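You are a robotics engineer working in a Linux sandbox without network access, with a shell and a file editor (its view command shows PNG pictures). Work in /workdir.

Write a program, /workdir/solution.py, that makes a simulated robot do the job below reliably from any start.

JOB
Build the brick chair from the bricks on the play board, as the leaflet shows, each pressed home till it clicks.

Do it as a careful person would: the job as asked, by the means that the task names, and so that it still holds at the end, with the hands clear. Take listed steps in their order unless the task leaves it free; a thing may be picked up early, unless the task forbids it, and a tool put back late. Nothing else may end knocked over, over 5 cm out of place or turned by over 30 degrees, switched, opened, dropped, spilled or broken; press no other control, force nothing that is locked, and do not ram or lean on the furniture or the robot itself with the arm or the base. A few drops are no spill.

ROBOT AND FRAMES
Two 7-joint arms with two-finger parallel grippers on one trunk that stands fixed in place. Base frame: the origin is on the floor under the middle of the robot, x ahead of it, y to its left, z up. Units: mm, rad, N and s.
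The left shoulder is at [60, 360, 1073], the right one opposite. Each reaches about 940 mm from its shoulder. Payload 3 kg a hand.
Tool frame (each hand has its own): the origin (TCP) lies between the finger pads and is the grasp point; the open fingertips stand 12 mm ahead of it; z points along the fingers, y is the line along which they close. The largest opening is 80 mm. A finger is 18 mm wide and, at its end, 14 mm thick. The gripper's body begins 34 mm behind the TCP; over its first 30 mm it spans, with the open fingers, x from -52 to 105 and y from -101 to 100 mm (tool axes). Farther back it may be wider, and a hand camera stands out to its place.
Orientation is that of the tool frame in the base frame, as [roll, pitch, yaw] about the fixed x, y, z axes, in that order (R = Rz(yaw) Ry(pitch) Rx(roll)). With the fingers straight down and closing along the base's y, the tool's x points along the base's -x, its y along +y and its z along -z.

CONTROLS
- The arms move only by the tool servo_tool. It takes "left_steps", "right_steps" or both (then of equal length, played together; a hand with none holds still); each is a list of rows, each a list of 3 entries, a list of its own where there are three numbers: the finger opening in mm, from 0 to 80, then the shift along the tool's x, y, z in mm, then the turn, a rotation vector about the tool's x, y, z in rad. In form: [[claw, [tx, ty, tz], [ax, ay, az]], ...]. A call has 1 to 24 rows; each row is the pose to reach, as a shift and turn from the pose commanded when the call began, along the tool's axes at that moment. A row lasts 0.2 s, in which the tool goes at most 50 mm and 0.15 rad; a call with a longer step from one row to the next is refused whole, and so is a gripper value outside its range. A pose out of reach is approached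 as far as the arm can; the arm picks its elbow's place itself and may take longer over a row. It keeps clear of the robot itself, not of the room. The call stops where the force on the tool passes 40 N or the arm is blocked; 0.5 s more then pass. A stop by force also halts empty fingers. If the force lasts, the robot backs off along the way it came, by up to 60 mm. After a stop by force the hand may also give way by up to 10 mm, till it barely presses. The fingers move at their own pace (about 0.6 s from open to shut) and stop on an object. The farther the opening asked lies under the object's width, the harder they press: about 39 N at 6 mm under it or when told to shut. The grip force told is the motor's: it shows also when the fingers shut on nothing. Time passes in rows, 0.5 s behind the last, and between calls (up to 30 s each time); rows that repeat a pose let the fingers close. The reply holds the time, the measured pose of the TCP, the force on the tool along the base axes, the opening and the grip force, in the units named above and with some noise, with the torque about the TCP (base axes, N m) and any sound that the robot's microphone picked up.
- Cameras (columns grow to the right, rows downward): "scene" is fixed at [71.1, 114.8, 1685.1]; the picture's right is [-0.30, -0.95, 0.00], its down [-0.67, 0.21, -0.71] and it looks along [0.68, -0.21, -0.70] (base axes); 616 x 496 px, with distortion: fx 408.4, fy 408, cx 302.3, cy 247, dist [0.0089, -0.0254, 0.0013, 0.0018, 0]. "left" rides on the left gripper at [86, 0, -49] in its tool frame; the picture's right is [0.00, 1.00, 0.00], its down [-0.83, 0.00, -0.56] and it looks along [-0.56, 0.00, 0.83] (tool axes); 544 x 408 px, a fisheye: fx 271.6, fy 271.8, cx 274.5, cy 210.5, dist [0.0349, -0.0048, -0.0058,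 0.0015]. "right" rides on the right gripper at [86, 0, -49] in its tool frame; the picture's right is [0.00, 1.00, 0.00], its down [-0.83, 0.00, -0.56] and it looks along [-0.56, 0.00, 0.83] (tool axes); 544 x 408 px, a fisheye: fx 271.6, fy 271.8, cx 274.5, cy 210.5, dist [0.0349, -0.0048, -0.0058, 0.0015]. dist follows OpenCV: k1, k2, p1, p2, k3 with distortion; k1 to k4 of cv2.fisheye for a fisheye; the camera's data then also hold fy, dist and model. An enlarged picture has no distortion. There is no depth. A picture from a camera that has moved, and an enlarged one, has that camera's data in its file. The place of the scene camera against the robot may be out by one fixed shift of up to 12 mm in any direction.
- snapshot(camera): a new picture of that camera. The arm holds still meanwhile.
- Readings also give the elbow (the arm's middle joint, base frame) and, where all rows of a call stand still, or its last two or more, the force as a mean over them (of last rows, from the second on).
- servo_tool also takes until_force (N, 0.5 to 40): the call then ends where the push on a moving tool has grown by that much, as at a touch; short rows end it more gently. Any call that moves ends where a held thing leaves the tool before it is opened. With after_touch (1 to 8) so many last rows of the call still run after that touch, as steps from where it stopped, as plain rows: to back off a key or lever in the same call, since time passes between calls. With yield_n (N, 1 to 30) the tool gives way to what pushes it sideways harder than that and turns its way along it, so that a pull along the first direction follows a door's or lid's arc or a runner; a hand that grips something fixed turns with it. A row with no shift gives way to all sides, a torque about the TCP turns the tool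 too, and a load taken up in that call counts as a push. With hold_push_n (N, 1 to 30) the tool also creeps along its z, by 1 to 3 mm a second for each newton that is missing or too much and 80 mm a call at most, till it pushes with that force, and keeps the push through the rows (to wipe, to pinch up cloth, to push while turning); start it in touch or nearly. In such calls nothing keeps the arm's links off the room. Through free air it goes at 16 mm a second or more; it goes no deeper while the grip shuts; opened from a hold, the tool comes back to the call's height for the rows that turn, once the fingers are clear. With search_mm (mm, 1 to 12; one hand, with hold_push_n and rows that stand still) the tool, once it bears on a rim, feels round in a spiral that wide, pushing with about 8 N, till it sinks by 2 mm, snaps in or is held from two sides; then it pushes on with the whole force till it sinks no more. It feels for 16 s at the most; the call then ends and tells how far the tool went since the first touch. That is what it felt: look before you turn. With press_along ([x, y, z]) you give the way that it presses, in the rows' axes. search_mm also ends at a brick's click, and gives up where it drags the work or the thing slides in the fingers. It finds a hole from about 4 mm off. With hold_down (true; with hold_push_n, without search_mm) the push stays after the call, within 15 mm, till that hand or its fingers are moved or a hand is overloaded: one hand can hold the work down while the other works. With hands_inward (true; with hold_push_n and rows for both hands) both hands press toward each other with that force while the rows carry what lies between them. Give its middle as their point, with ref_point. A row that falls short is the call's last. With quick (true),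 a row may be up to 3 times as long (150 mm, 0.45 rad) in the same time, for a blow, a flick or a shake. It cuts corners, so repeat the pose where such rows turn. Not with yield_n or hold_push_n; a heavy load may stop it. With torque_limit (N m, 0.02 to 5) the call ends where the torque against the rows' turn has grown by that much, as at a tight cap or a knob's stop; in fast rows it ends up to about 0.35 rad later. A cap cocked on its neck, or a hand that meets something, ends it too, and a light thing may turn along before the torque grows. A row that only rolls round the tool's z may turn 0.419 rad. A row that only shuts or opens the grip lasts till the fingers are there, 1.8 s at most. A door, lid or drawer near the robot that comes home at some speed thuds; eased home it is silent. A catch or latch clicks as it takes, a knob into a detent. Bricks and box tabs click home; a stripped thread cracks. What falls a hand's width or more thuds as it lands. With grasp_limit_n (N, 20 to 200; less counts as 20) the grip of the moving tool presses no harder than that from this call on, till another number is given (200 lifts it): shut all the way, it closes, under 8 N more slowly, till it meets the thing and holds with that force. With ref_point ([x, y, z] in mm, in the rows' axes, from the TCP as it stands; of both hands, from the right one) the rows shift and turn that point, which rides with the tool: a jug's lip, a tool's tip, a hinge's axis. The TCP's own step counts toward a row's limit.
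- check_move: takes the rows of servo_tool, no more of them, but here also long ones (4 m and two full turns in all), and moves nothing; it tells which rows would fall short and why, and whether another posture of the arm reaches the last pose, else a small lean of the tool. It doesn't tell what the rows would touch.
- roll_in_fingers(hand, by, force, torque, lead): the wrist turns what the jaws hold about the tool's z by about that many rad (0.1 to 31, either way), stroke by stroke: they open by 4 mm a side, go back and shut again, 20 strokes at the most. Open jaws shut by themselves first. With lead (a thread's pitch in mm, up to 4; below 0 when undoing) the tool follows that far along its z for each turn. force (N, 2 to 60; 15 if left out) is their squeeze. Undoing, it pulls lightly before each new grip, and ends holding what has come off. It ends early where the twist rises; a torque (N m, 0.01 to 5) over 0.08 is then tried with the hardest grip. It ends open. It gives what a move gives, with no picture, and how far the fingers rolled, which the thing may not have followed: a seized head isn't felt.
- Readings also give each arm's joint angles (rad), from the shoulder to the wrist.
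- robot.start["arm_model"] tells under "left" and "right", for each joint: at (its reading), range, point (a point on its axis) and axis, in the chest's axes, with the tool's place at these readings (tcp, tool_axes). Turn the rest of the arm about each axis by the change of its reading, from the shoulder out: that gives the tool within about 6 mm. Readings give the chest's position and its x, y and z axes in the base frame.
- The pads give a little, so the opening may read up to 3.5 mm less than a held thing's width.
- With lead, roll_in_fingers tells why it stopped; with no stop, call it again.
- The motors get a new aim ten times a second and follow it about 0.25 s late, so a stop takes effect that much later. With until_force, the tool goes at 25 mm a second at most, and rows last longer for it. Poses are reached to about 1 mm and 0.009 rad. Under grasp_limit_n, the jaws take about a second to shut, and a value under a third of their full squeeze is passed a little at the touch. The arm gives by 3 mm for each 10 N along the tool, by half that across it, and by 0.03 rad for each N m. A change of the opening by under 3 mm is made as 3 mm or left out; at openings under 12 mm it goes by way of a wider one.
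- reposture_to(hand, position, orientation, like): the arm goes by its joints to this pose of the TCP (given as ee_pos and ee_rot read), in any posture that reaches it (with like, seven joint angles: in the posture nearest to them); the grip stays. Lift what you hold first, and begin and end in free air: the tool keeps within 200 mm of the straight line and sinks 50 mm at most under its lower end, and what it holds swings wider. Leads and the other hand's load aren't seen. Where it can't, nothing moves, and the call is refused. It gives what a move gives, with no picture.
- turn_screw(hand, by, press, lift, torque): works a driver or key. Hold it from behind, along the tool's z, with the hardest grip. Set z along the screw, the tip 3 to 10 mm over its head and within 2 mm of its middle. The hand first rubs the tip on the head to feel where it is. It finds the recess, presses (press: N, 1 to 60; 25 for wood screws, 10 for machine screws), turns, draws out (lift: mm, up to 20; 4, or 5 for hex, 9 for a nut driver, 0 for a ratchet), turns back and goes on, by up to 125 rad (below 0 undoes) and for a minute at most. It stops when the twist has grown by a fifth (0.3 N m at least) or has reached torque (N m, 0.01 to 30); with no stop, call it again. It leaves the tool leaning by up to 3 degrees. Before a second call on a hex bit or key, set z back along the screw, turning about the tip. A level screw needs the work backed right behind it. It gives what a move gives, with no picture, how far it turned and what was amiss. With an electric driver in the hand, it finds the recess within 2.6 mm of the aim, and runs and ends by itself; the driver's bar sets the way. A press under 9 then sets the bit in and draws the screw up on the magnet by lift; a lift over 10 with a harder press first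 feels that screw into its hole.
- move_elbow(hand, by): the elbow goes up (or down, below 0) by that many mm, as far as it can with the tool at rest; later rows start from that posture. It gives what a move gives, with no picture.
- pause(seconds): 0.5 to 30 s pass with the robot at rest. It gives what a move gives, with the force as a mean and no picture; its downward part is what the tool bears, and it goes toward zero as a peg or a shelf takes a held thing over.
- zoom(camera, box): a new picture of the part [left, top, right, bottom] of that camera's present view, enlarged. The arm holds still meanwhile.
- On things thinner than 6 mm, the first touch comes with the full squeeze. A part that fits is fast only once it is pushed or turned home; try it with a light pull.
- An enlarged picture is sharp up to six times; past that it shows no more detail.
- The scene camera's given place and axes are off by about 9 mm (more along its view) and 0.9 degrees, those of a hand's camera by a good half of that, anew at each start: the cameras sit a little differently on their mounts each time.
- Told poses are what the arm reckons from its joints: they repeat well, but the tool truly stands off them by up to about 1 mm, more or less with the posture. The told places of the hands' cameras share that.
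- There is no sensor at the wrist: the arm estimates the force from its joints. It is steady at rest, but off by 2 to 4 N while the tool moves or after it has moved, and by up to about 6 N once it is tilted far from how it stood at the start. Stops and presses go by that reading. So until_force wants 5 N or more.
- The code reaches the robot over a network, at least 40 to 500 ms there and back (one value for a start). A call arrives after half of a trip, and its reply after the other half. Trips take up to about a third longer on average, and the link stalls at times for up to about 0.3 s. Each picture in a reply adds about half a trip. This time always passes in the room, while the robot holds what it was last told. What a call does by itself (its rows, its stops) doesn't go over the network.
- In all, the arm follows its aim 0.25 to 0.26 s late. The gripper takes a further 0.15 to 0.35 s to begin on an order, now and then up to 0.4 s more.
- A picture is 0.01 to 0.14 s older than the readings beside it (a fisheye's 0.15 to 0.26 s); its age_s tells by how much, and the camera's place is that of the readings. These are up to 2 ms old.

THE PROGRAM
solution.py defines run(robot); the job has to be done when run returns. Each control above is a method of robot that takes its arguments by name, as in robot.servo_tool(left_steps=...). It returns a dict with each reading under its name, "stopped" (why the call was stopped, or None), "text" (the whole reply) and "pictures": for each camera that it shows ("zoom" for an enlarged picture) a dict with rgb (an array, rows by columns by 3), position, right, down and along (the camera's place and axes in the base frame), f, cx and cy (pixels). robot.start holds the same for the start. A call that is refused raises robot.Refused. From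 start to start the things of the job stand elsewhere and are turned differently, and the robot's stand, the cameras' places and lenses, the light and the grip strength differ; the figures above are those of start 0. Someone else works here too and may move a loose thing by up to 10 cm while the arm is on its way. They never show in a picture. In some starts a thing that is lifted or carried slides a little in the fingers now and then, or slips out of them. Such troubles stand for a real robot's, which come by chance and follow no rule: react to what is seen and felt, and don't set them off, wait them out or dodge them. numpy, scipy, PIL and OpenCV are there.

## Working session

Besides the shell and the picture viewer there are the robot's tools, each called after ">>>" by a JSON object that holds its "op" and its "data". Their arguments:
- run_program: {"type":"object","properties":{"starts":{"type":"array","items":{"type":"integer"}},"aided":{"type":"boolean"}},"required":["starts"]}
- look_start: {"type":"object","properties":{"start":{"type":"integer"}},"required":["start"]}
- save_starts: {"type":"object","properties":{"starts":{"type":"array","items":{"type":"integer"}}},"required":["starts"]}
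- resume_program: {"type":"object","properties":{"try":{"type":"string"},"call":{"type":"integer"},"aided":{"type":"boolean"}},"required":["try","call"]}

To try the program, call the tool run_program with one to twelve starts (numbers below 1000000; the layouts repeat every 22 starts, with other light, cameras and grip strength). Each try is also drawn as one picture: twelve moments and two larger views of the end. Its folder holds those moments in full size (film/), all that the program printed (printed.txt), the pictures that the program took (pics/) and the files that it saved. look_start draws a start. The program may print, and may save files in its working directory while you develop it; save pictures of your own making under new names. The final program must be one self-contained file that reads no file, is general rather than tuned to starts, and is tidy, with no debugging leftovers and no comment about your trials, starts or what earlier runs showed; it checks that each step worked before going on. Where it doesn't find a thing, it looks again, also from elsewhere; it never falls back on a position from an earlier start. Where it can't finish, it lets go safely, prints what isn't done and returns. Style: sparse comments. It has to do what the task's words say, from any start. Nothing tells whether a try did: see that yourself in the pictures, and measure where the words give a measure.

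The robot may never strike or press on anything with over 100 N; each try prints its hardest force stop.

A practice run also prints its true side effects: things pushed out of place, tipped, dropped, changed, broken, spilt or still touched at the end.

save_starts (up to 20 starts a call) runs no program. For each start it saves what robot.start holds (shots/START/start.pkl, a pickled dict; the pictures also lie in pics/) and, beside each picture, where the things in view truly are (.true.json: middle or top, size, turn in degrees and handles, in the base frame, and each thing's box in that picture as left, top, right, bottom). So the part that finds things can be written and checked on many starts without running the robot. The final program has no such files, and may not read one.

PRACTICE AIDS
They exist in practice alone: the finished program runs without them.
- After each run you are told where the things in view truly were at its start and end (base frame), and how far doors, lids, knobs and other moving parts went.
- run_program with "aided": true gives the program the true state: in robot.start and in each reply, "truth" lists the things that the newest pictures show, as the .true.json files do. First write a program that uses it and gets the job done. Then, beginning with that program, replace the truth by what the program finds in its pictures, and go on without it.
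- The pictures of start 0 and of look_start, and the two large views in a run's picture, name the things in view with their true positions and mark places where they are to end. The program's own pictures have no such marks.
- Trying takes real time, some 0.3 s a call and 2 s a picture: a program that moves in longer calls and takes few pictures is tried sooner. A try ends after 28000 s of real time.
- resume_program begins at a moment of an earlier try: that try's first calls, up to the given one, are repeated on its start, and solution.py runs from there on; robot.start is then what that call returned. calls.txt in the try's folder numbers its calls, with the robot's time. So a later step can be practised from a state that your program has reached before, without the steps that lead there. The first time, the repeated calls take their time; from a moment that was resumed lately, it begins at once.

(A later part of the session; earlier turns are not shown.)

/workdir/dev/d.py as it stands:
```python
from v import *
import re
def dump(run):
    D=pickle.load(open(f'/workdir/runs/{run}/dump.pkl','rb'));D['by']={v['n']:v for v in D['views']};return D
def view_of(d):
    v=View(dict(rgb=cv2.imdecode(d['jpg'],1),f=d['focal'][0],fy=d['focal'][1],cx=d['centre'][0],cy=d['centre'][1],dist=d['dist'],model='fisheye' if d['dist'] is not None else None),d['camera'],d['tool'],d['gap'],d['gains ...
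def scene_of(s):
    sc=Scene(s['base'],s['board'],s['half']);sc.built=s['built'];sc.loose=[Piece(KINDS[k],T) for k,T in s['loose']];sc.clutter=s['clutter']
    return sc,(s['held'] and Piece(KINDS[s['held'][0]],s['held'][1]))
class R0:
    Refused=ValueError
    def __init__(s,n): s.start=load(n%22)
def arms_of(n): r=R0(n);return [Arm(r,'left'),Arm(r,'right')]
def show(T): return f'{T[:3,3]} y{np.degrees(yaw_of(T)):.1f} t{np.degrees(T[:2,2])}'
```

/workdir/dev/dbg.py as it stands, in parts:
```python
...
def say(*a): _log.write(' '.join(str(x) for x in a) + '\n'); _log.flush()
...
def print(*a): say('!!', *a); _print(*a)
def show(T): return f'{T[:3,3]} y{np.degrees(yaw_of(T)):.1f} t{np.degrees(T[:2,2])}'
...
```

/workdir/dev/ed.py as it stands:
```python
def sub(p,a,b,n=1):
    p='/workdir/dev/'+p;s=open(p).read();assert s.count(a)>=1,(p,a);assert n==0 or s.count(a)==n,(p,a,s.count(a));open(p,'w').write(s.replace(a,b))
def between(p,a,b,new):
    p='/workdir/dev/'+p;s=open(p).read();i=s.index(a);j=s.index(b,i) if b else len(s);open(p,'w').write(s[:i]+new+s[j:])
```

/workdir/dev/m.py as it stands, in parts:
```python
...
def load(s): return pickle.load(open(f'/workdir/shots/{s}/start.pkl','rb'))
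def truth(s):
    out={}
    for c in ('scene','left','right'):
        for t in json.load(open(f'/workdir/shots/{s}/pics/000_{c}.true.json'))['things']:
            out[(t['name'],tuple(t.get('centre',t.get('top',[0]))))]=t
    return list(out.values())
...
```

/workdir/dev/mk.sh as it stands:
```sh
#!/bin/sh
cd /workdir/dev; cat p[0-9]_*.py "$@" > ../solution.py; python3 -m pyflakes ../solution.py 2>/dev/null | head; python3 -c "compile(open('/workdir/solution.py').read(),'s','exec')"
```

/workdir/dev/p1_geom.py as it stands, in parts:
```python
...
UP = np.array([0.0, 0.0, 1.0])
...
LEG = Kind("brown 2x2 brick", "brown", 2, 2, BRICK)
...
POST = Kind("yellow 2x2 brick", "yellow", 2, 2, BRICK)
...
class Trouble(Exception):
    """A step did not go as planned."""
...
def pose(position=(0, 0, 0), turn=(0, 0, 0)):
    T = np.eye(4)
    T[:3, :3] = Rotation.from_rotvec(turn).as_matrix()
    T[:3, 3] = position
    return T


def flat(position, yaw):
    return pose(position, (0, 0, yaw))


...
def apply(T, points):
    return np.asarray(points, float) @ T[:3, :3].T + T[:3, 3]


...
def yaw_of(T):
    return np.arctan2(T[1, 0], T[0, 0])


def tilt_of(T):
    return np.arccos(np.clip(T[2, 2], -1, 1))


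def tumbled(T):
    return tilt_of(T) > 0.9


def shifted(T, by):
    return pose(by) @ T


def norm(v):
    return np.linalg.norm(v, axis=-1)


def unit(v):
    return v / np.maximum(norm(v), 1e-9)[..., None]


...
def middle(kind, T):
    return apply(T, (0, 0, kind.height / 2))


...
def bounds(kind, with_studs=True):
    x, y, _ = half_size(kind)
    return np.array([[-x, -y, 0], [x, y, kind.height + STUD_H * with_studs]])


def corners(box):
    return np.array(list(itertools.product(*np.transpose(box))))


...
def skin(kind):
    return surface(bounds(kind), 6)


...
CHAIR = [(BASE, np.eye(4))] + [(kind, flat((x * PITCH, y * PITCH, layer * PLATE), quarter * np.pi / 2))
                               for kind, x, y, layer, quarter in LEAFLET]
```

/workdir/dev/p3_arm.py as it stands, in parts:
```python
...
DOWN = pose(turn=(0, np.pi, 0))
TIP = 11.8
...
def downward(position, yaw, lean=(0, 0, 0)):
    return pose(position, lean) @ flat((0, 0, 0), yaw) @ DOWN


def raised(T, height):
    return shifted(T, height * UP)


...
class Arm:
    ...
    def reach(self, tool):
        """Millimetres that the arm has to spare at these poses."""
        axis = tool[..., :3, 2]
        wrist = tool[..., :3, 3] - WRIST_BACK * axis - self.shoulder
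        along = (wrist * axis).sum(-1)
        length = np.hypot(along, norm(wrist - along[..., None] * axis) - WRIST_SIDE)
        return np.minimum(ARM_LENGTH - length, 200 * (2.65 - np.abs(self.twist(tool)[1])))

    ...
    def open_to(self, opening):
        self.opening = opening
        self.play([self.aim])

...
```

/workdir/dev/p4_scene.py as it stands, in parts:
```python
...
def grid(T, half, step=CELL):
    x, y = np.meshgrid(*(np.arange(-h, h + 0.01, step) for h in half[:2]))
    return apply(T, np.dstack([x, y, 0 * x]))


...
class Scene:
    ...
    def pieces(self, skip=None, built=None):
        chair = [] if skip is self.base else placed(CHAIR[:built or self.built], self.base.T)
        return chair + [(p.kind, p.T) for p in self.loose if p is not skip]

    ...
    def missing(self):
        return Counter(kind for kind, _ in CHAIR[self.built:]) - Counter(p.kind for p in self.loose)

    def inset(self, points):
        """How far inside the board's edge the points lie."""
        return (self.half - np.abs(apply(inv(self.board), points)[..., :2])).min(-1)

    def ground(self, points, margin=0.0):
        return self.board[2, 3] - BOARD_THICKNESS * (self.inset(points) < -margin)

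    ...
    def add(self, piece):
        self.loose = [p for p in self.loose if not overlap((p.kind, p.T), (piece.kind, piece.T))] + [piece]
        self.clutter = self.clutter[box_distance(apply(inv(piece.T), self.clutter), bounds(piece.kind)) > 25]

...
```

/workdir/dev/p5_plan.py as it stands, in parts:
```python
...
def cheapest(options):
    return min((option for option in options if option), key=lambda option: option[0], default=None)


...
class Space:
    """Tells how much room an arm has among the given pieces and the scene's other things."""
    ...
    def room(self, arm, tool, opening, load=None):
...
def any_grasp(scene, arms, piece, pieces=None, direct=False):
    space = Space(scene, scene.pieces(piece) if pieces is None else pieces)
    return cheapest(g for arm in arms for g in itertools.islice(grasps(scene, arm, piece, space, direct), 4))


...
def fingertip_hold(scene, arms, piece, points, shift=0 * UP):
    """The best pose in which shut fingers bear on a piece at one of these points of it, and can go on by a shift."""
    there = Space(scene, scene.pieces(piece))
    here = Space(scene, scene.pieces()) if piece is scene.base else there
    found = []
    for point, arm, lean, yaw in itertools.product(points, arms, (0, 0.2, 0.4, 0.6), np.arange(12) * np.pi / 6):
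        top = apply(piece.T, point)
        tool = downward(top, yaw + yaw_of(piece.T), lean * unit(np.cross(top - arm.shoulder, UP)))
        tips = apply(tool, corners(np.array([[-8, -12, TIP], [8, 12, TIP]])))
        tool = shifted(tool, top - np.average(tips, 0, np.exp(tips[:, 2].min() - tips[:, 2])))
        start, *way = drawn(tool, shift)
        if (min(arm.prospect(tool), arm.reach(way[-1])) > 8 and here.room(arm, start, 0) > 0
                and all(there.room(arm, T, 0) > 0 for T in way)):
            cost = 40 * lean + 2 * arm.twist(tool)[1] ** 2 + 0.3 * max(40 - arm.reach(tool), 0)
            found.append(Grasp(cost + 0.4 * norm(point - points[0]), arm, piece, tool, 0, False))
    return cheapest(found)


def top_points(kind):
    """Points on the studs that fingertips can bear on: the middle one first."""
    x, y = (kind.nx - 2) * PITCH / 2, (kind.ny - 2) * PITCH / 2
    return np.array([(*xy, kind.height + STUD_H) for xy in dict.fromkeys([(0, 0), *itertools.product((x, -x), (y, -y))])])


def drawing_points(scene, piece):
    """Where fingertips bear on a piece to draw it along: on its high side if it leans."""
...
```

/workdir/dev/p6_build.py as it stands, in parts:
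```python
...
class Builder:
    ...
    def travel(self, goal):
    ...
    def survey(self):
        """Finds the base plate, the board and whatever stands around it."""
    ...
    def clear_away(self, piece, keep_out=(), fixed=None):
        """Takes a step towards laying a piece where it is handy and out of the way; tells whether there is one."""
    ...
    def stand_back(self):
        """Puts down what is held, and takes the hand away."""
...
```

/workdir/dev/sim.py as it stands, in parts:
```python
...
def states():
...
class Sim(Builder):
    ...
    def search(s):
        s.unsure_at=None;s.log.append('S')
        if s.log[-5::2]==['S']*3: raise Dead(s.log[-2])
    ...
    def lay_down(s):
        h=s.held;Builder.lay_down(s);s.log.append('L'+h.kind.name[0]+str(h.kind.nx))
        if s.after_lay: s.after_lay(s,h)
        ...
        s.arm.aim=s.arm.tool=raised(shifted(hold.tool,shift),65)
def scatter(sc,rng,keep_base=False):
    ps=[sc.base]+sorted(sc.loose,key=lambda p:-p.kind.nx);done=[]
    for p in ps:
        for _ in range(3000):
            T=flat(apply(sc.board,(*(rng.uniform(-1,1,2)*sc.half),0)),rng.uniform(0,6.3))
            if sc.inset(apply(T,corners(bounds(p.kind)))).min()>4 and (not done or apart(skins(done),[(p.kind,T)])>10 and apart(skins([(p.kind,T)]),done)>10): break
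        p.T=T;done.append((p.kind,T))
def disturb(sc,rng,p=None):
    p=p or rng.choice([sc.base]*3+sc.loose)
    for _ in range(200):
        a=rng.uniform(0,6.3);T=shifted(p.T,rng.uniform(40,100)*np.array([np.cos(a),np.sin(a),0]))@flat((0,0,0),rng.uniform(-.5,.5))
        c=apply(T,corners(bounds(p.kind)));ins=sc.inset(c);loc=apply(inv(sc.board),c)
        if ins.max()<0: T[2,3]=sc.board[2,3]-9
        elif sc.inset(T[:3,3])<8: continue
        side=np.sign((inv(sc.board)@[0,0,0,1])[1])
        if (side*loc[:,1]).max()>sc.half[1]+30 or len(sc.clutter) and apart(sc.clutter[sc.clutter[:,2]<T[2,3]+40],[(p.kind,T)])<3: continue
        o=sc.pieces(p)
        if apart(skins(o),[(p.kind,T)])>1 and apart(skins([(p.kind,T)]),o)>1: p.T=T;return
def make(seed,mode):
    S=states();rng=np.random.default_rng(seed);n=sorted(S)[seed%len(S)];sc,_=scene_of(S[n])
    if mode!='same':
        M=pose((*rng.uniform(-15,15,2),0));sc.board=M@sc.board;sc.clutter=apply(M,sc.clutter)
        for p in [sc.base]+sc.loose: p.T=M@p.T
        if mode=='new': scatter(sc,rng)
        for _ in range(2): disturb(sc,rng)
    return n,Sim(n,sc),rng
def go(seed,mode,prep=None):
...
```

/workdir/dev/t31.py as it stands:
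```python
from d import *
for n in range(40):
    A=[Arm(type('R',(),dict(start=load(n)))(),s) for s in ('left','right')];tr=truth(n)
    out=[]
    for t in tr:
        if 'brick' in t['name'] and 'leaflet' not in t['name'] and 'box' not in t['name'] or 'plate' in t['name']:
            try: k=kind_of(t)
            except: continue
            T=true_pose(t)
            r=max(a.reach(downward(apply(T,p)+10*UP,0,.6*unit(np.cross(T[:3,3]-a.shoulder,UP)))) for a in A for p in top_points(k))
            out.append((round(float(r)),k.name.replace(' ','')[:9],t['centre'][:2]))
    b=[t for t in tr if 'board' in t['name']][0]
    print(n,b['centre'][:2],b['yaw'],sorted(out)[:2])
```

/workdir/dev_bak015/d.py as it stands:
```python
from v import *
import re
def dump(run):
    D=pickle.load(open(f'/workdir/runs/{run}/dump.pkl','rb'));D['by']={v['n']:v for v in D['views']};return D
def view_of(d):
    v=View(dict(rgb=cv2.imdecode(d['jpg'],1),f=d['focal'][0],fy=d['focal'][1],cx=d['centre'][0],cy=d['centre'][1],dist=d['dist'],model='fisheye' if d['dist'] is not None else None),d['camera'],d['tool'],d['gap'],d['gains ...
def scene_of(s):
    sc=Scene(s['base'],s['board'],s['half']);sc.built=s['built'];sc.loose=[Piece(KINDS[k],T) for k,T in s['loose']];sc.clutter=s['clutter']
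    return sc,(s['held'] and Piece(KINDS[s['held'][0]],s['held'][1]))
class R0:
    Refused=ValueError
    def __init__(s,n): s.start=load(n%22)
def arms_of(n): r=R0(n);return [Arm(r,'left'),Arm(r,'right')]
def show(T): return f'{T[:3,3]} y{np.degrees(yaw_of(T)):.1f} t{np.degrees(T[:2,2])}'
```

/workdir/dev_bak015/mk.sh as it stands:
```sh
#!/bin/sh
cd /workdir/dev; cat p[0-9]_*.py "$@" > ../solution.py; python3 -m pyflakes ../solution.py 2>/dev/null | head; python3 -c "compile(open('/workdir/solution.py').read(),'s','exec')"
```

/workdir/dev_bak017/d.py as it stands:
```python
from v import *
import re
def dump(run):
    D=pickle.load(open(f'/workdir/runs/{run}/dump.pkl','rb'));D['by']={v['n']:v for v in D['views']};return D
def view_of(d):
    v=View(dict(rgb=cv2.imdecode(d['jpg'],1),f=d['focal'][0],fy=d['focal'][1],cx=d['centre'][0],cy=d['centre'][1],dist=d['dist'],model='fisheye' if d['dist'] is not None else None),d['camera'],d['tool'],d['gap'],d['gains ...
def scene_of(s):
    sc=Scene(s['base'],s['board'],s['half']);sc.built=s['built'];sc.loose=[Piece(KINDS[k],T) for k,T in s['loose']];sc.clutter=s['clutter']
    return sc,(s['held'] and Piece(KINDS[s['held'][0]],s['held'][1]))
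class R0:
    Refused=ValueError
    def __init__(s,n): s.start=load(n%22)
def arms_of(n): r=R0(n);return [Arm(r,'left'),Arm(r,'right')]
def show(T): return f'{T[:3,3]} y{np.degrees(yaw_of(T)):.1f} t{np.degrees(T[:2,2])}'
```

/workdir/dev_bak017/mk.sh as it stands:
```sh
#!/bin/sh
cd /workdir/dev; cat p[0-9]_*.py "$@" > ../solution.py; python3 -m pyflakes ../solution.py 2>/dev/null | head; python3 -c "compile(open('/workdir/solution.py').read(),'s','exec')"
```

```bash
cd /workdir/dev; export OMP_NUM_THREADS=1; sed -i "s/b=\[t for t in tr if 'board' in t\['name'\]\]\[0\]/b=([t for t in tr if 'board' in t['name']] or [dict(centre=[0,0],yaw=0)])[0]/; s/for n in range(40)/for n in sorted(range(40),key=lambda n:n%22)/" t31.py; python3 t31.py | sed 's/\.0//g'
```

```text
0 [0, 0] 0 [(118, 'yellow2x8', [844, -139]), (158, 'brown2x2b', [772, -174])]
22 [0, 0] 0 [(118, 'yellow2x8', [844, -139]), (158, 'brown2x2b', [772, -174])]
1 [0, 0] 0 [(150, 'yellow2x2', [774, 155]), (210, 'brown2x2b', [645, -9])]
23 [0, 0] 0 [(150, 'yellow2x2', [774, 155]), (210, 'brown2x2b', [645, -9])]
2 [0, 0] 0 [(94, 'yellow2x8', [855, -115]), (118, 'brown2x2b', [816, -184])]
24 [0, 0] 0 [(93, 'yellow2x8', [855, -114]), (118, 'brown2x2b', [816, -184])]
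3 [0, 0] 0 [(25, 'red2x6pla', [896, -120]), (95, 'yellow2x8', [880, -289])]
25 [706, -113] -45 [(25, 'red2x6pla', [896, -120]), (95, 'yellow2x8', [880, -288])]
4 [0, 0] 0 [(61, 'yellow2x2', [827, 30]), (126, 'yellow2x8', [820, -101])]
26 [0, 0] 0 [(61, 'yellow2x2', [827, 30]), (126, 'yellow2x8', [820, -101])]
5 [0, 0] 0 [(55, 'yellow2x8', [921, -237]), (102, 'red2x6pla', [799, -5])]
27 [0, 0] 0 [(55, 'yellow2x8', [921, -237]), (102, 'red2x6pla', [799, -5])]
6 [707, -41] -49 [(49, 'yellow2x8', [897, -47]), (73, 'yellow2x8', [887, -173])]
28 [0, 0] 0 [(49, 'yellow2x8', [897, -47]), (72, 'yellow2x8', [887, -173])]
7 [0, 0] 0 [(24, 'red2x6pla', [868, 2]), (92, 'yellow2x8', [841, -97])]
29 [694, -12] -42 [(23, 'red2x6pla', [868, 2]), (92, 'yellow2x8', [841, -97])]
8 [687, -63] -48 [(134, 'yellow2x8', [841, -205]), (169, 'yellow2x2', [781, -291])]
30 [687, -64] -48 [(134, 'yellow2x8', [841, -205]), (169, 'yellow2x2', [781, -291])]
9 [0, 0] 0 [(100, 'yellow2x8', [813, -60]), (156, 'yellow2x2', [774, -176])]
31 [651, -28] -45 [(101, 'yellow2x8', [813, -61]), (157, 'yellow2x2', [774, -177])]
10 [0, 0] 0 [(133, 'yellow2x8', [839, -171]), (135, 'yellow2x2', [742, -26])]
32 [0, 0] 0 [(133, 'yellow2x8', [839, -171]), (135, 'yellow2x2', [742, -26])]
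11 [0, 0] 0 [(159, 'yellow2x8', [777, -130]), (164, 'brown2x2b', [779, -238])]
33 [0, 0] 0 [(159, 'yellow2x8', [777, -130]), (164, 'brown2x2b', [779, -238])]
12 [0, 0] 0 [(25, 'brown2x2b', [887, 84]), (74, 'yellow2x8', [838, -22])]
34 [0, 0] 0 [(24, 'brown2x2b', [887, 84]), (73, 'yellow2x8', [838, -22])]
13 [0, 0] 0 [(75, 'brown2x2b', [865, -202]), (106, 'brown2x2b', [824, -163])]
35 [729, -35] -44 [(75, 'brown2x2b', [865, -202]), (106, 'brown2x2b', [824, -163])]
14 [0, 0] 0 [(78, 'yellow2x2', [814, 45]), (114, 'yellow2x8', [864, -183])]
36 [0, 0] 0 [(78, 'yellow2x2', [814, 45]), (114, 'yellow2x8', [864, -183])]
15 [721, 113] -45 [(28, 'yellow2x2', [884, 87]), (67, 'yellow2x8', [864, 22])]
37 [0, 0] 0 [(28, 'yellow2x2', [884, 87]), (67, 'yellow2x8', [864, 22])]
16 [0, 0] 0 [(41, 'yellow2x2', [889, -154]), (47, 'yellow2x8', [865, -40])]
38 [0, 0] 0 [(41, 'yellow2x2', [889, -154]), (47, 'yellow2x8', [865, -40])]
17 [0, 0] 0 [(120, 'yellow2x8', [787, -56]), (141, 'yellow2x2', [786, -162])]
39 [0, 0] 0 [(120, 'yellow2x8', [787, -56]), (141, 'yellow2x2', [786, -162])]
18 [0, 0] 0 [(7, 'yellow2x2', [877, 9]), (34, 'yellow2x8', [900, 133])]
19 [0, 0] 0 [(49, 'greenbase', [907, -63]), (100, 'brown2x2b', [810, 96])]
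20 [0, 0] 0 [(110, 'yellow2x2', [762, 9]), (112, 'yellow2x8', [825, -126])]
21 [0, 0] 0 [(73, 'brown2x2b', [815, 35]), (87, 'yellow2x8', [874, -100])]
```

```bash
cd /workdir/dev; export OMP_NUM_THREADS=1; cat > t32.py <<'E'
from sim import *
n,st=pickle.load(open(sys.argv[1],'rb'));sc,_=scene_of(st);A=arms_of(n)
for p in sc.loose:
    if p.kind is not CHAIR[sc.built][0]: continue
    print(show(p.T))
    for point in drawing_points(sc,p):
      for arm in A:
        for lean in (.4,.6,.7,.8):
          o=[]
          for yaw in np.arange(12)*np.pi/6:
            top = apply(p.T, point)
            tool = downward(top, yaw + yaw_of(p.T), lean * unit(np.cross(top - arm.shoulder, UP)))
            tips = apply(tool, corners(np.array([[-8, -12, TIP], [8, 12, TIP]])))
            tool = shifted(tool, top - np.average(tips, 0, np.exp(tips[:, 2].min() - tips[:, 2])))
            if arm.reach(tool)>0:
                s2=copy(sc);s2.clutter=sc.clutter[:0]
                o.append((round(float(arm.reach(tool))),round(Space(sc,sc.pieces(p)).room(arm,raised(tool,3),0)),round(Space(s2,[]).room(arm,raised(tool,3),0))))
          if o: print(point,arm.side,lean,[x for x in o if x[2]>0])
E
python3 t32.py /tmp/fail_moved_6.pkl; python3 t32.py /tmp/fail_moved_4.pkl
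```

```text
[889.23  77.89 787.79] y61.8 t[-0.23 -0.1 ]
[ 0.   0.  23.6] left 0.6 [(18, -37, 6), (20, -39, 26), (19, -38, 18), (17, -36, 5), (18, -37, 5), (17, -36, 6), (17, -36, 2), (17, -36, 7)]
[ 0.   0.  23.6] left 0.7 [(24, -51, 19), (27, -49, 10)]
[ 0.   0.  23.6] left 0.8 [(24, -57, 12), (33, -57, 1)]
[881.71   2.06 787.91] y85.0 t[ 0.09 -0.55]
[ 0.   0.  10.8] left 0.7 [(6, -4, 6)]
[ 0.   0.  10.8] left 0.8 []
[ 0.   0.  10.8] right 0.7 [(5, -38, 16)]
[ 0.   0.  10.8] right 0.8 [(11, -53, 9)]
[32.   0.  10.8] left 0.6 [(7, -12, 13), (6, -1, 14)]
[32.   0.  10.8] left 0.7 [(10, -13, 5), (15, 1, 6)]
[32.   0.  10.8] left 0.8 []
[-32.    0.   10.8] left 0.8 []
[-32.    0.   10.8] right 0.6 [(9, -25, 3), (12, -26, 20)]
[-32.    0.   10.8] right 0.7 [(20, -40, 14)]
[-32.    0.   10.8] right 0.8 [(25, -55, 7)]
```

```bash
cd /workdir/dev; export OMP_NUM_THREADS=1; cat > t33.py <<'E'
from d import *
for r in sorted(glob.glob('/workdir/runs/01[3-7]_start*')):
    run=r.split('/')[-1];n=int(run.split('start')[1])
    try: D=dump(run)
    except Exception: continue
    t0=[t for t in truth(n%22)+(truth(n%22+22) if n%22<18 else []) if 'centre' in t];A=arms_of(n)
    seen=set();handled=[];b=None
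    for v in D['views']:
        if not v['truth']: continue
        s=v['state']
        if s and (s['held'] or s['built']>1): break
        for t in v['truth']:
            if 'centre' not in t: continue
            same=[u for u in t0 if u['name']==t['name']]
            if not same: continue
            d=min(np.linalg.norm(np.subtract(u['centre'],t['centre'])) for u in same)
            if d>12 and t['name'] not in seen:
                seen.add(t['name']);c=np.array(t['centre'])
                rr=max(a.reach(downward(c+20*UP,0,.6*unit(np.cross(c-a.shoulder,UP)))) for a in A)
                print(run,v['n'],t['name'][:22],t['centre'],'tilt',t['tilt'],'d',round(d),'reach',round(float(rr)))
E
python3 t33.py | sed 's/\.0//g'
```

```text
013_start0 83 green base plate [561, 17, 794] tilt 0 d 74 reach 253
014_start3 88 green base plate [661, -198, 794] tilt 0 d 29 reach 265
015_start13 85 green base plate [724, -146, 794] tilt 0 d 100 reach 192
015_start44 83 green base plate [560, 17, 794] tilt 0 d 74 reach 253
015_start44 89 brown two-by-two brick [641, -62, 801] tilt 0 d 63 reach 238
015_start53 85 green base plate [588, -71, 794] tilt 0 d 50 reach 273
016_start3 92 green base plate [643, -186, 794] tilt 0 d 16 reach 278
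017_start57 110 green base plate [721, -147, 794] tilt 0 d 97 reach 196
017_start57 114 brown two-by-two brick [904, -106, 801] tilt 0 d 98 reach 15
017_start60 74 brown two-by-two brick [726, 162, 801] tilt 0 d 89 reach 197
017_start66 85 green base plate [561, 17, 794] tilt 0 d 74 reach 253
```

```bash
cd /workdir/dev; export OMP_NUM_THREADS=1; python3 - <<'E'
from ed import *
sub('p5_plan.py','(0, 0.2, 0.4, 0.6), np.arange(12)','(0, 0.2, 0.4, 0.6, 0.7, 0.8), np.arange(12)')
sub('sim.py','rng.uniform(-15,15,2)','rng.uniform(-3,3,2)')
sub('sim.py','def scatter(sc,rng,keep_base=False):','''ARMS=arms_of(0)
def far(p,T): return max(a.reach(downward(apply(T,q)+10*UP,0,.6*unit(np.cross(T[:3,3]-a.shoulder,UP)))) for a in ARMS for q in top_points(p.kind))<12
def scatter(sc,rng,keep_base=False):''')
sub('sim.py','if sc.inset(apply(T,corners(bounds(p.kind)))).min()>4 and','if sc.inset(apply(T,corners(bounds(p.kind)))).min()>4 and not far(p,T) and')
sub('sim.py','        o=sc.pieces(p)\n','        o=sc.pieces(p)\n        if far(p,T): continue\n')
sub('sim.py','S=states();rng','S={k:v for k,v in states().items() if k!=12};rng')
E
nohup python3 sim.py moved 'range(32)' > /tmp/s1.txt 2>&1 &
cat >> dbg.py <<'E'
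E
cat > tumble.py <<'E'


# practice harness: drops square bricks on purpose so that they tumble
_pick1 = Builder.pick; _left = {LEG: 3, POST: 3}; _rng = np.random.default_rng(int(_tm.time() * 1000) % 99991)
def _pick(self, grasp, plan, keep_out=()):
    was = tumbled(grasp.piece.T)
    _pick1(self, grasp, plan, keep_out)
    h, arm, s = self.held, self.arm, self.scene
    if not h or not _left.get(h.kind) or _rng.random() < (0.6 if was else 0.2): return
    sp = Space(s, s.pieces()); occ = cKDTree(sp.points[:, :2])
    cs = grid(s.board, s.half - 70, 20).reshape(-1, 3); cs = cs[np.argsort(-np.minimum(occ.query(cs[:, :2])[0], 50) + _rng.uniform(0, 12, len(cs)))]
    lean = _rng.uniform(1.0, 1.35); z = _rng.uniform(60, 100)
    for c in cs[:30]:
        a = np.arctan2(*(c - arm.shoulder)[1::-1]) + _rng.uniform(-.4, .4)
        tool = flat(c + z * UP, a) @ pose(turn=(0, -lean, 0)) @ flat((0, 0, 0), np.pi) @ DOWN
        if tool[2, 0] < 0: tool = tool @ flat((0, 0, 0), np.pi)
        if arm.reach(tool) > 20 and sp.room(arm, tool, 50, h) > 8:
            try: self.travel(tool)
            except Trouble: continue
            _left[h.kind] -= 1; say('> TUMBLE', h.kind.name, round(lean, 2), round(z))
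            arm.open_to(60); self.held, self.unsure_at = None, c
            raise Trouble('tumbled on purpose')
Builder.pick = _pick
E
cat > t34.py <<'E'
from sim import *
REST=np.radians([0,90,128,180]);EDGE=np.radians([54,116,140])
def rest(kind,c,yaw,tilt,sc):
    T=flat(c,yaw)@pose(turn=(0,tilt,0))@pose((0,0,-kind.height/2))
    return raised(T,sc.ground(c)-apply(T,skin(kind))[:,2].min()-3*(2<tilt<2.5))
def after(s,h):
    p=s.scene.loose[-1];T=s.tool_at@h.T;t=tilt_of(T);k=np.searchsorted(EDGE,t);s.log.append(f'({np.degrees(t):.0f})')
    if k: p.T=rest(p.kind,middle(p.kind,p.T),np.arctan2(T[1,2],T[0,2]),REST[k],s.scene);p.laid=False
lg=Sim.let_go
def let_go(s,o): s.tool_at=s.arm.tool;lg(s,o)
Sim.let_go=let_go
def prep(b,rng):
    b.after_lay=after
    for kind in (LEG,POST):
        p=rng.choice([p for p in b.scene.loose if p.kind is kind]);k=rng.integers(1,4)
        p.T=rest(kind,middle(kind,p.T),rng.uniform(0,6.3),REST[k],b.scene);b.log.append(f'{kind.name[0]}{np.degrees(REST[k]):.0f}')
for seed in eval(sys.argv[1]): go(seed,'same',prep)
E
timeout 550 python3 t34.py 'range(12)'; cut -c1-200 /tmp/s1.txt
```

```text
same 0 st 1 ok 159s b128 y90 1 2 3 Lb2 (68) Lb2 (32) 4 Ly2 (67) Ly2 (53) Lo6 (0) Do6 Lo6 (0) 5 6 7 8 9 10 11 12 13 14
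same 1 st 3 ok 111s b128 y90 Dg8 1 2 3 Lr6 (0) Lb2 (81) Lb2 (44) 4 Ly2 (49) Ly2 (0) Dr6 Ly8 (0) 5 6 7 8 9 10 11 12 13 14
same 2 st 5 ok 39s b90 y180 1 2 3 Lb2 (26) 4 Ly2 (114) Ly2 (41) Ly8 (0) 5 6 7 Lo6 (0) 8 9 10 11 12 13 14
same 3 st 6 ok 54s b90 y180 1 2 3 Lb2 (35) 4 Ly8 (0) Ly8 (0) Ly2 (122) Ly2 (72) Ly2 (40) 5 6 7 8 9 10 11 12 13 14
same 4 st 7 ok 122s b180 y180 1 2 Lb2 (0) 3 Lb2 (113) Lb2 (31) 4 Lo6 (0) Ly2 (118) Ly2 (81) Ly2 (44) Ly8 (0) Ly8 (0) Dr6 Lr6 (0) 5 6 7 8 Ly2 (0) 9 10 11 12 13 14
same 5 st 8 ok 36s b180 y128 1 2 3 Lb2 (113) Lb2 (26) 4 Ly2 (63) Ly2 (44) 5 6 7 8 Ly2 (0) 9 10 11 12 13 14
moved 0 st 1 ok 133s Dg8 1 2 3 4 Lo6 Do6 Lo6 5 6 7 8 9 10 11 12 13 14
moved 1 st 3 ok 84s Dg8 1 2 3 4 Ly2 Dr6 Ly8 5 6 7 8 9 10 11 12 13 14
moved 2 st 5 ok 32s 1 2 3 Lb2 4 Ly8 5 6 7 Lo6 8 9 10 11 12 13 14
moved 3 st 6 ok 38s 1 2 3 4 Ly8 Ly2 5 6 7 8 9 10 11 12 13 14
moved 4 st 7 ok 80s 1 2 3 Lb2 4 Lo6 Ly8 Ly8 Dr6 Lr6 5 6 7 8 Ly2 9 10 11 12 13 14
moved 5 st 8 ok 17s 1 2 3 4 5 6 7 8 Ly2 9 10 11 12 13 14
moved 6 st 13 ok 29s Dg8 1 2 3 4 Lr6 5 Lo6 6 7 8 9 10 11 12 13 14
moved 7 st 14 ok 21s 1 2 3 4 Ly2 5 6 7 8 9 10 11 12 13 14
moved 8 st 15 ok 33s Dg8 1 2 3 4 Ly8 Ly2 Dr6 5 6 Lo6 7 8 9 10 11 12 13 14
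moved 9 st 16 ok 25s Dg8 1 2 3 Ly8 4 Ly2 Ly2 5 6 7 8 9 10 11 12 13 14
moved 10 st 17 ok 14s 1 2 3 4 5 Ly8 6 7 8 9 10 11 12 13 14
moved 11 st 18 ok 18s 1 2 3 Ly8 Lb2 4 Dy8 Ly8 Ly2 5 6 7 8 9 10 11 12 13 14
moved 12 st 19 ok 18s Lb2 Dg8 1 2 3 4 5 6 7 8 9 10 11 12 Ly2 13 14
```

```bash
cd /workdir/dev; export OMP_NUM_THREADS=1; cat > tumble.py <<'E'


# practice harness: drops square bricks on purpose so that they tumble
_rng = np.random.default_rng(int(_tm.time() * 1000) % 99991)
def _tumble(self):
    h, arm, s = self.held, self.arm, self.scene
    sp = Space(s, s.pieces()); occ = cKDTree(sp.points[:, :2])
    cs = grid(s.board, s.half - 70, 20).reshape(-1, 3); cs = cs[np.argsort(-np.minimum(occ.query(cs[:, :2])[0], 50) + _rng.uniform(0, 12, len(cs)))]
    lean = _rng.uniform(1.0, 1.3); z = _rng.uniform(65, 100)
    for c in cs[:40]:
        a = np.arctan2(*(c - arm.shoulder)[1::-1]) + _rng.uniform(-.6, .6)
        tool = flat(c + z * UP, a) @ pose(turn=(0, -lean, 0)) @ flat((0, 0, 0), np.pi) @ DOWN
        if arm.reach(tool) > 20 and sp.room(arm, tool, 50, h) > 8:
            try: self.travel(tool)
            except Trouble:
                if not self.held: return
                continue
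            say('> TUMBLE', h.kind.name, round(lean, 2), round(z))
            arm.open_to(60); self.held, self.unsure_at = None, c
            return
def _run0(robot):
    b = Builder(robot); b.survey(); b.search(); s = b.scene
    for kind in (LEG, POST, POST, LEG):
        todo = 1 + (_rng.random() < 0.5)
        for _ in range(16):
            if _n[0] > 900: break
            try:
                t = [p for p in s.loose if tumbled(p.T)]
                if b.unsure_at is not None: b.search()
                elif b.held:
                    if todo: todo -= 1; _tumble(b)
                    if b.held: b.lay_down()
                elif s.missing(): b.search()
                elif t: b.clear_away(t[0])
                elif todo: b.clear_away(cheapest(any_grasp(s, b.arms, p) for p in s.loose if p.kind is kind).piece)
                else: say('> ALL UPRIGHT'); break
            except Trouble as e: print('Trying again:', e)
    b.stand_back()
E
./mk.sh dbg.py tumble.py; cut -c1-200 /tmp/s1.txt | tail -n +14
```

```text
moved 13 st 20 ok 17s 1 2 3 4 Ly8 5 6 7 8 9 10 11 12 13 14
```

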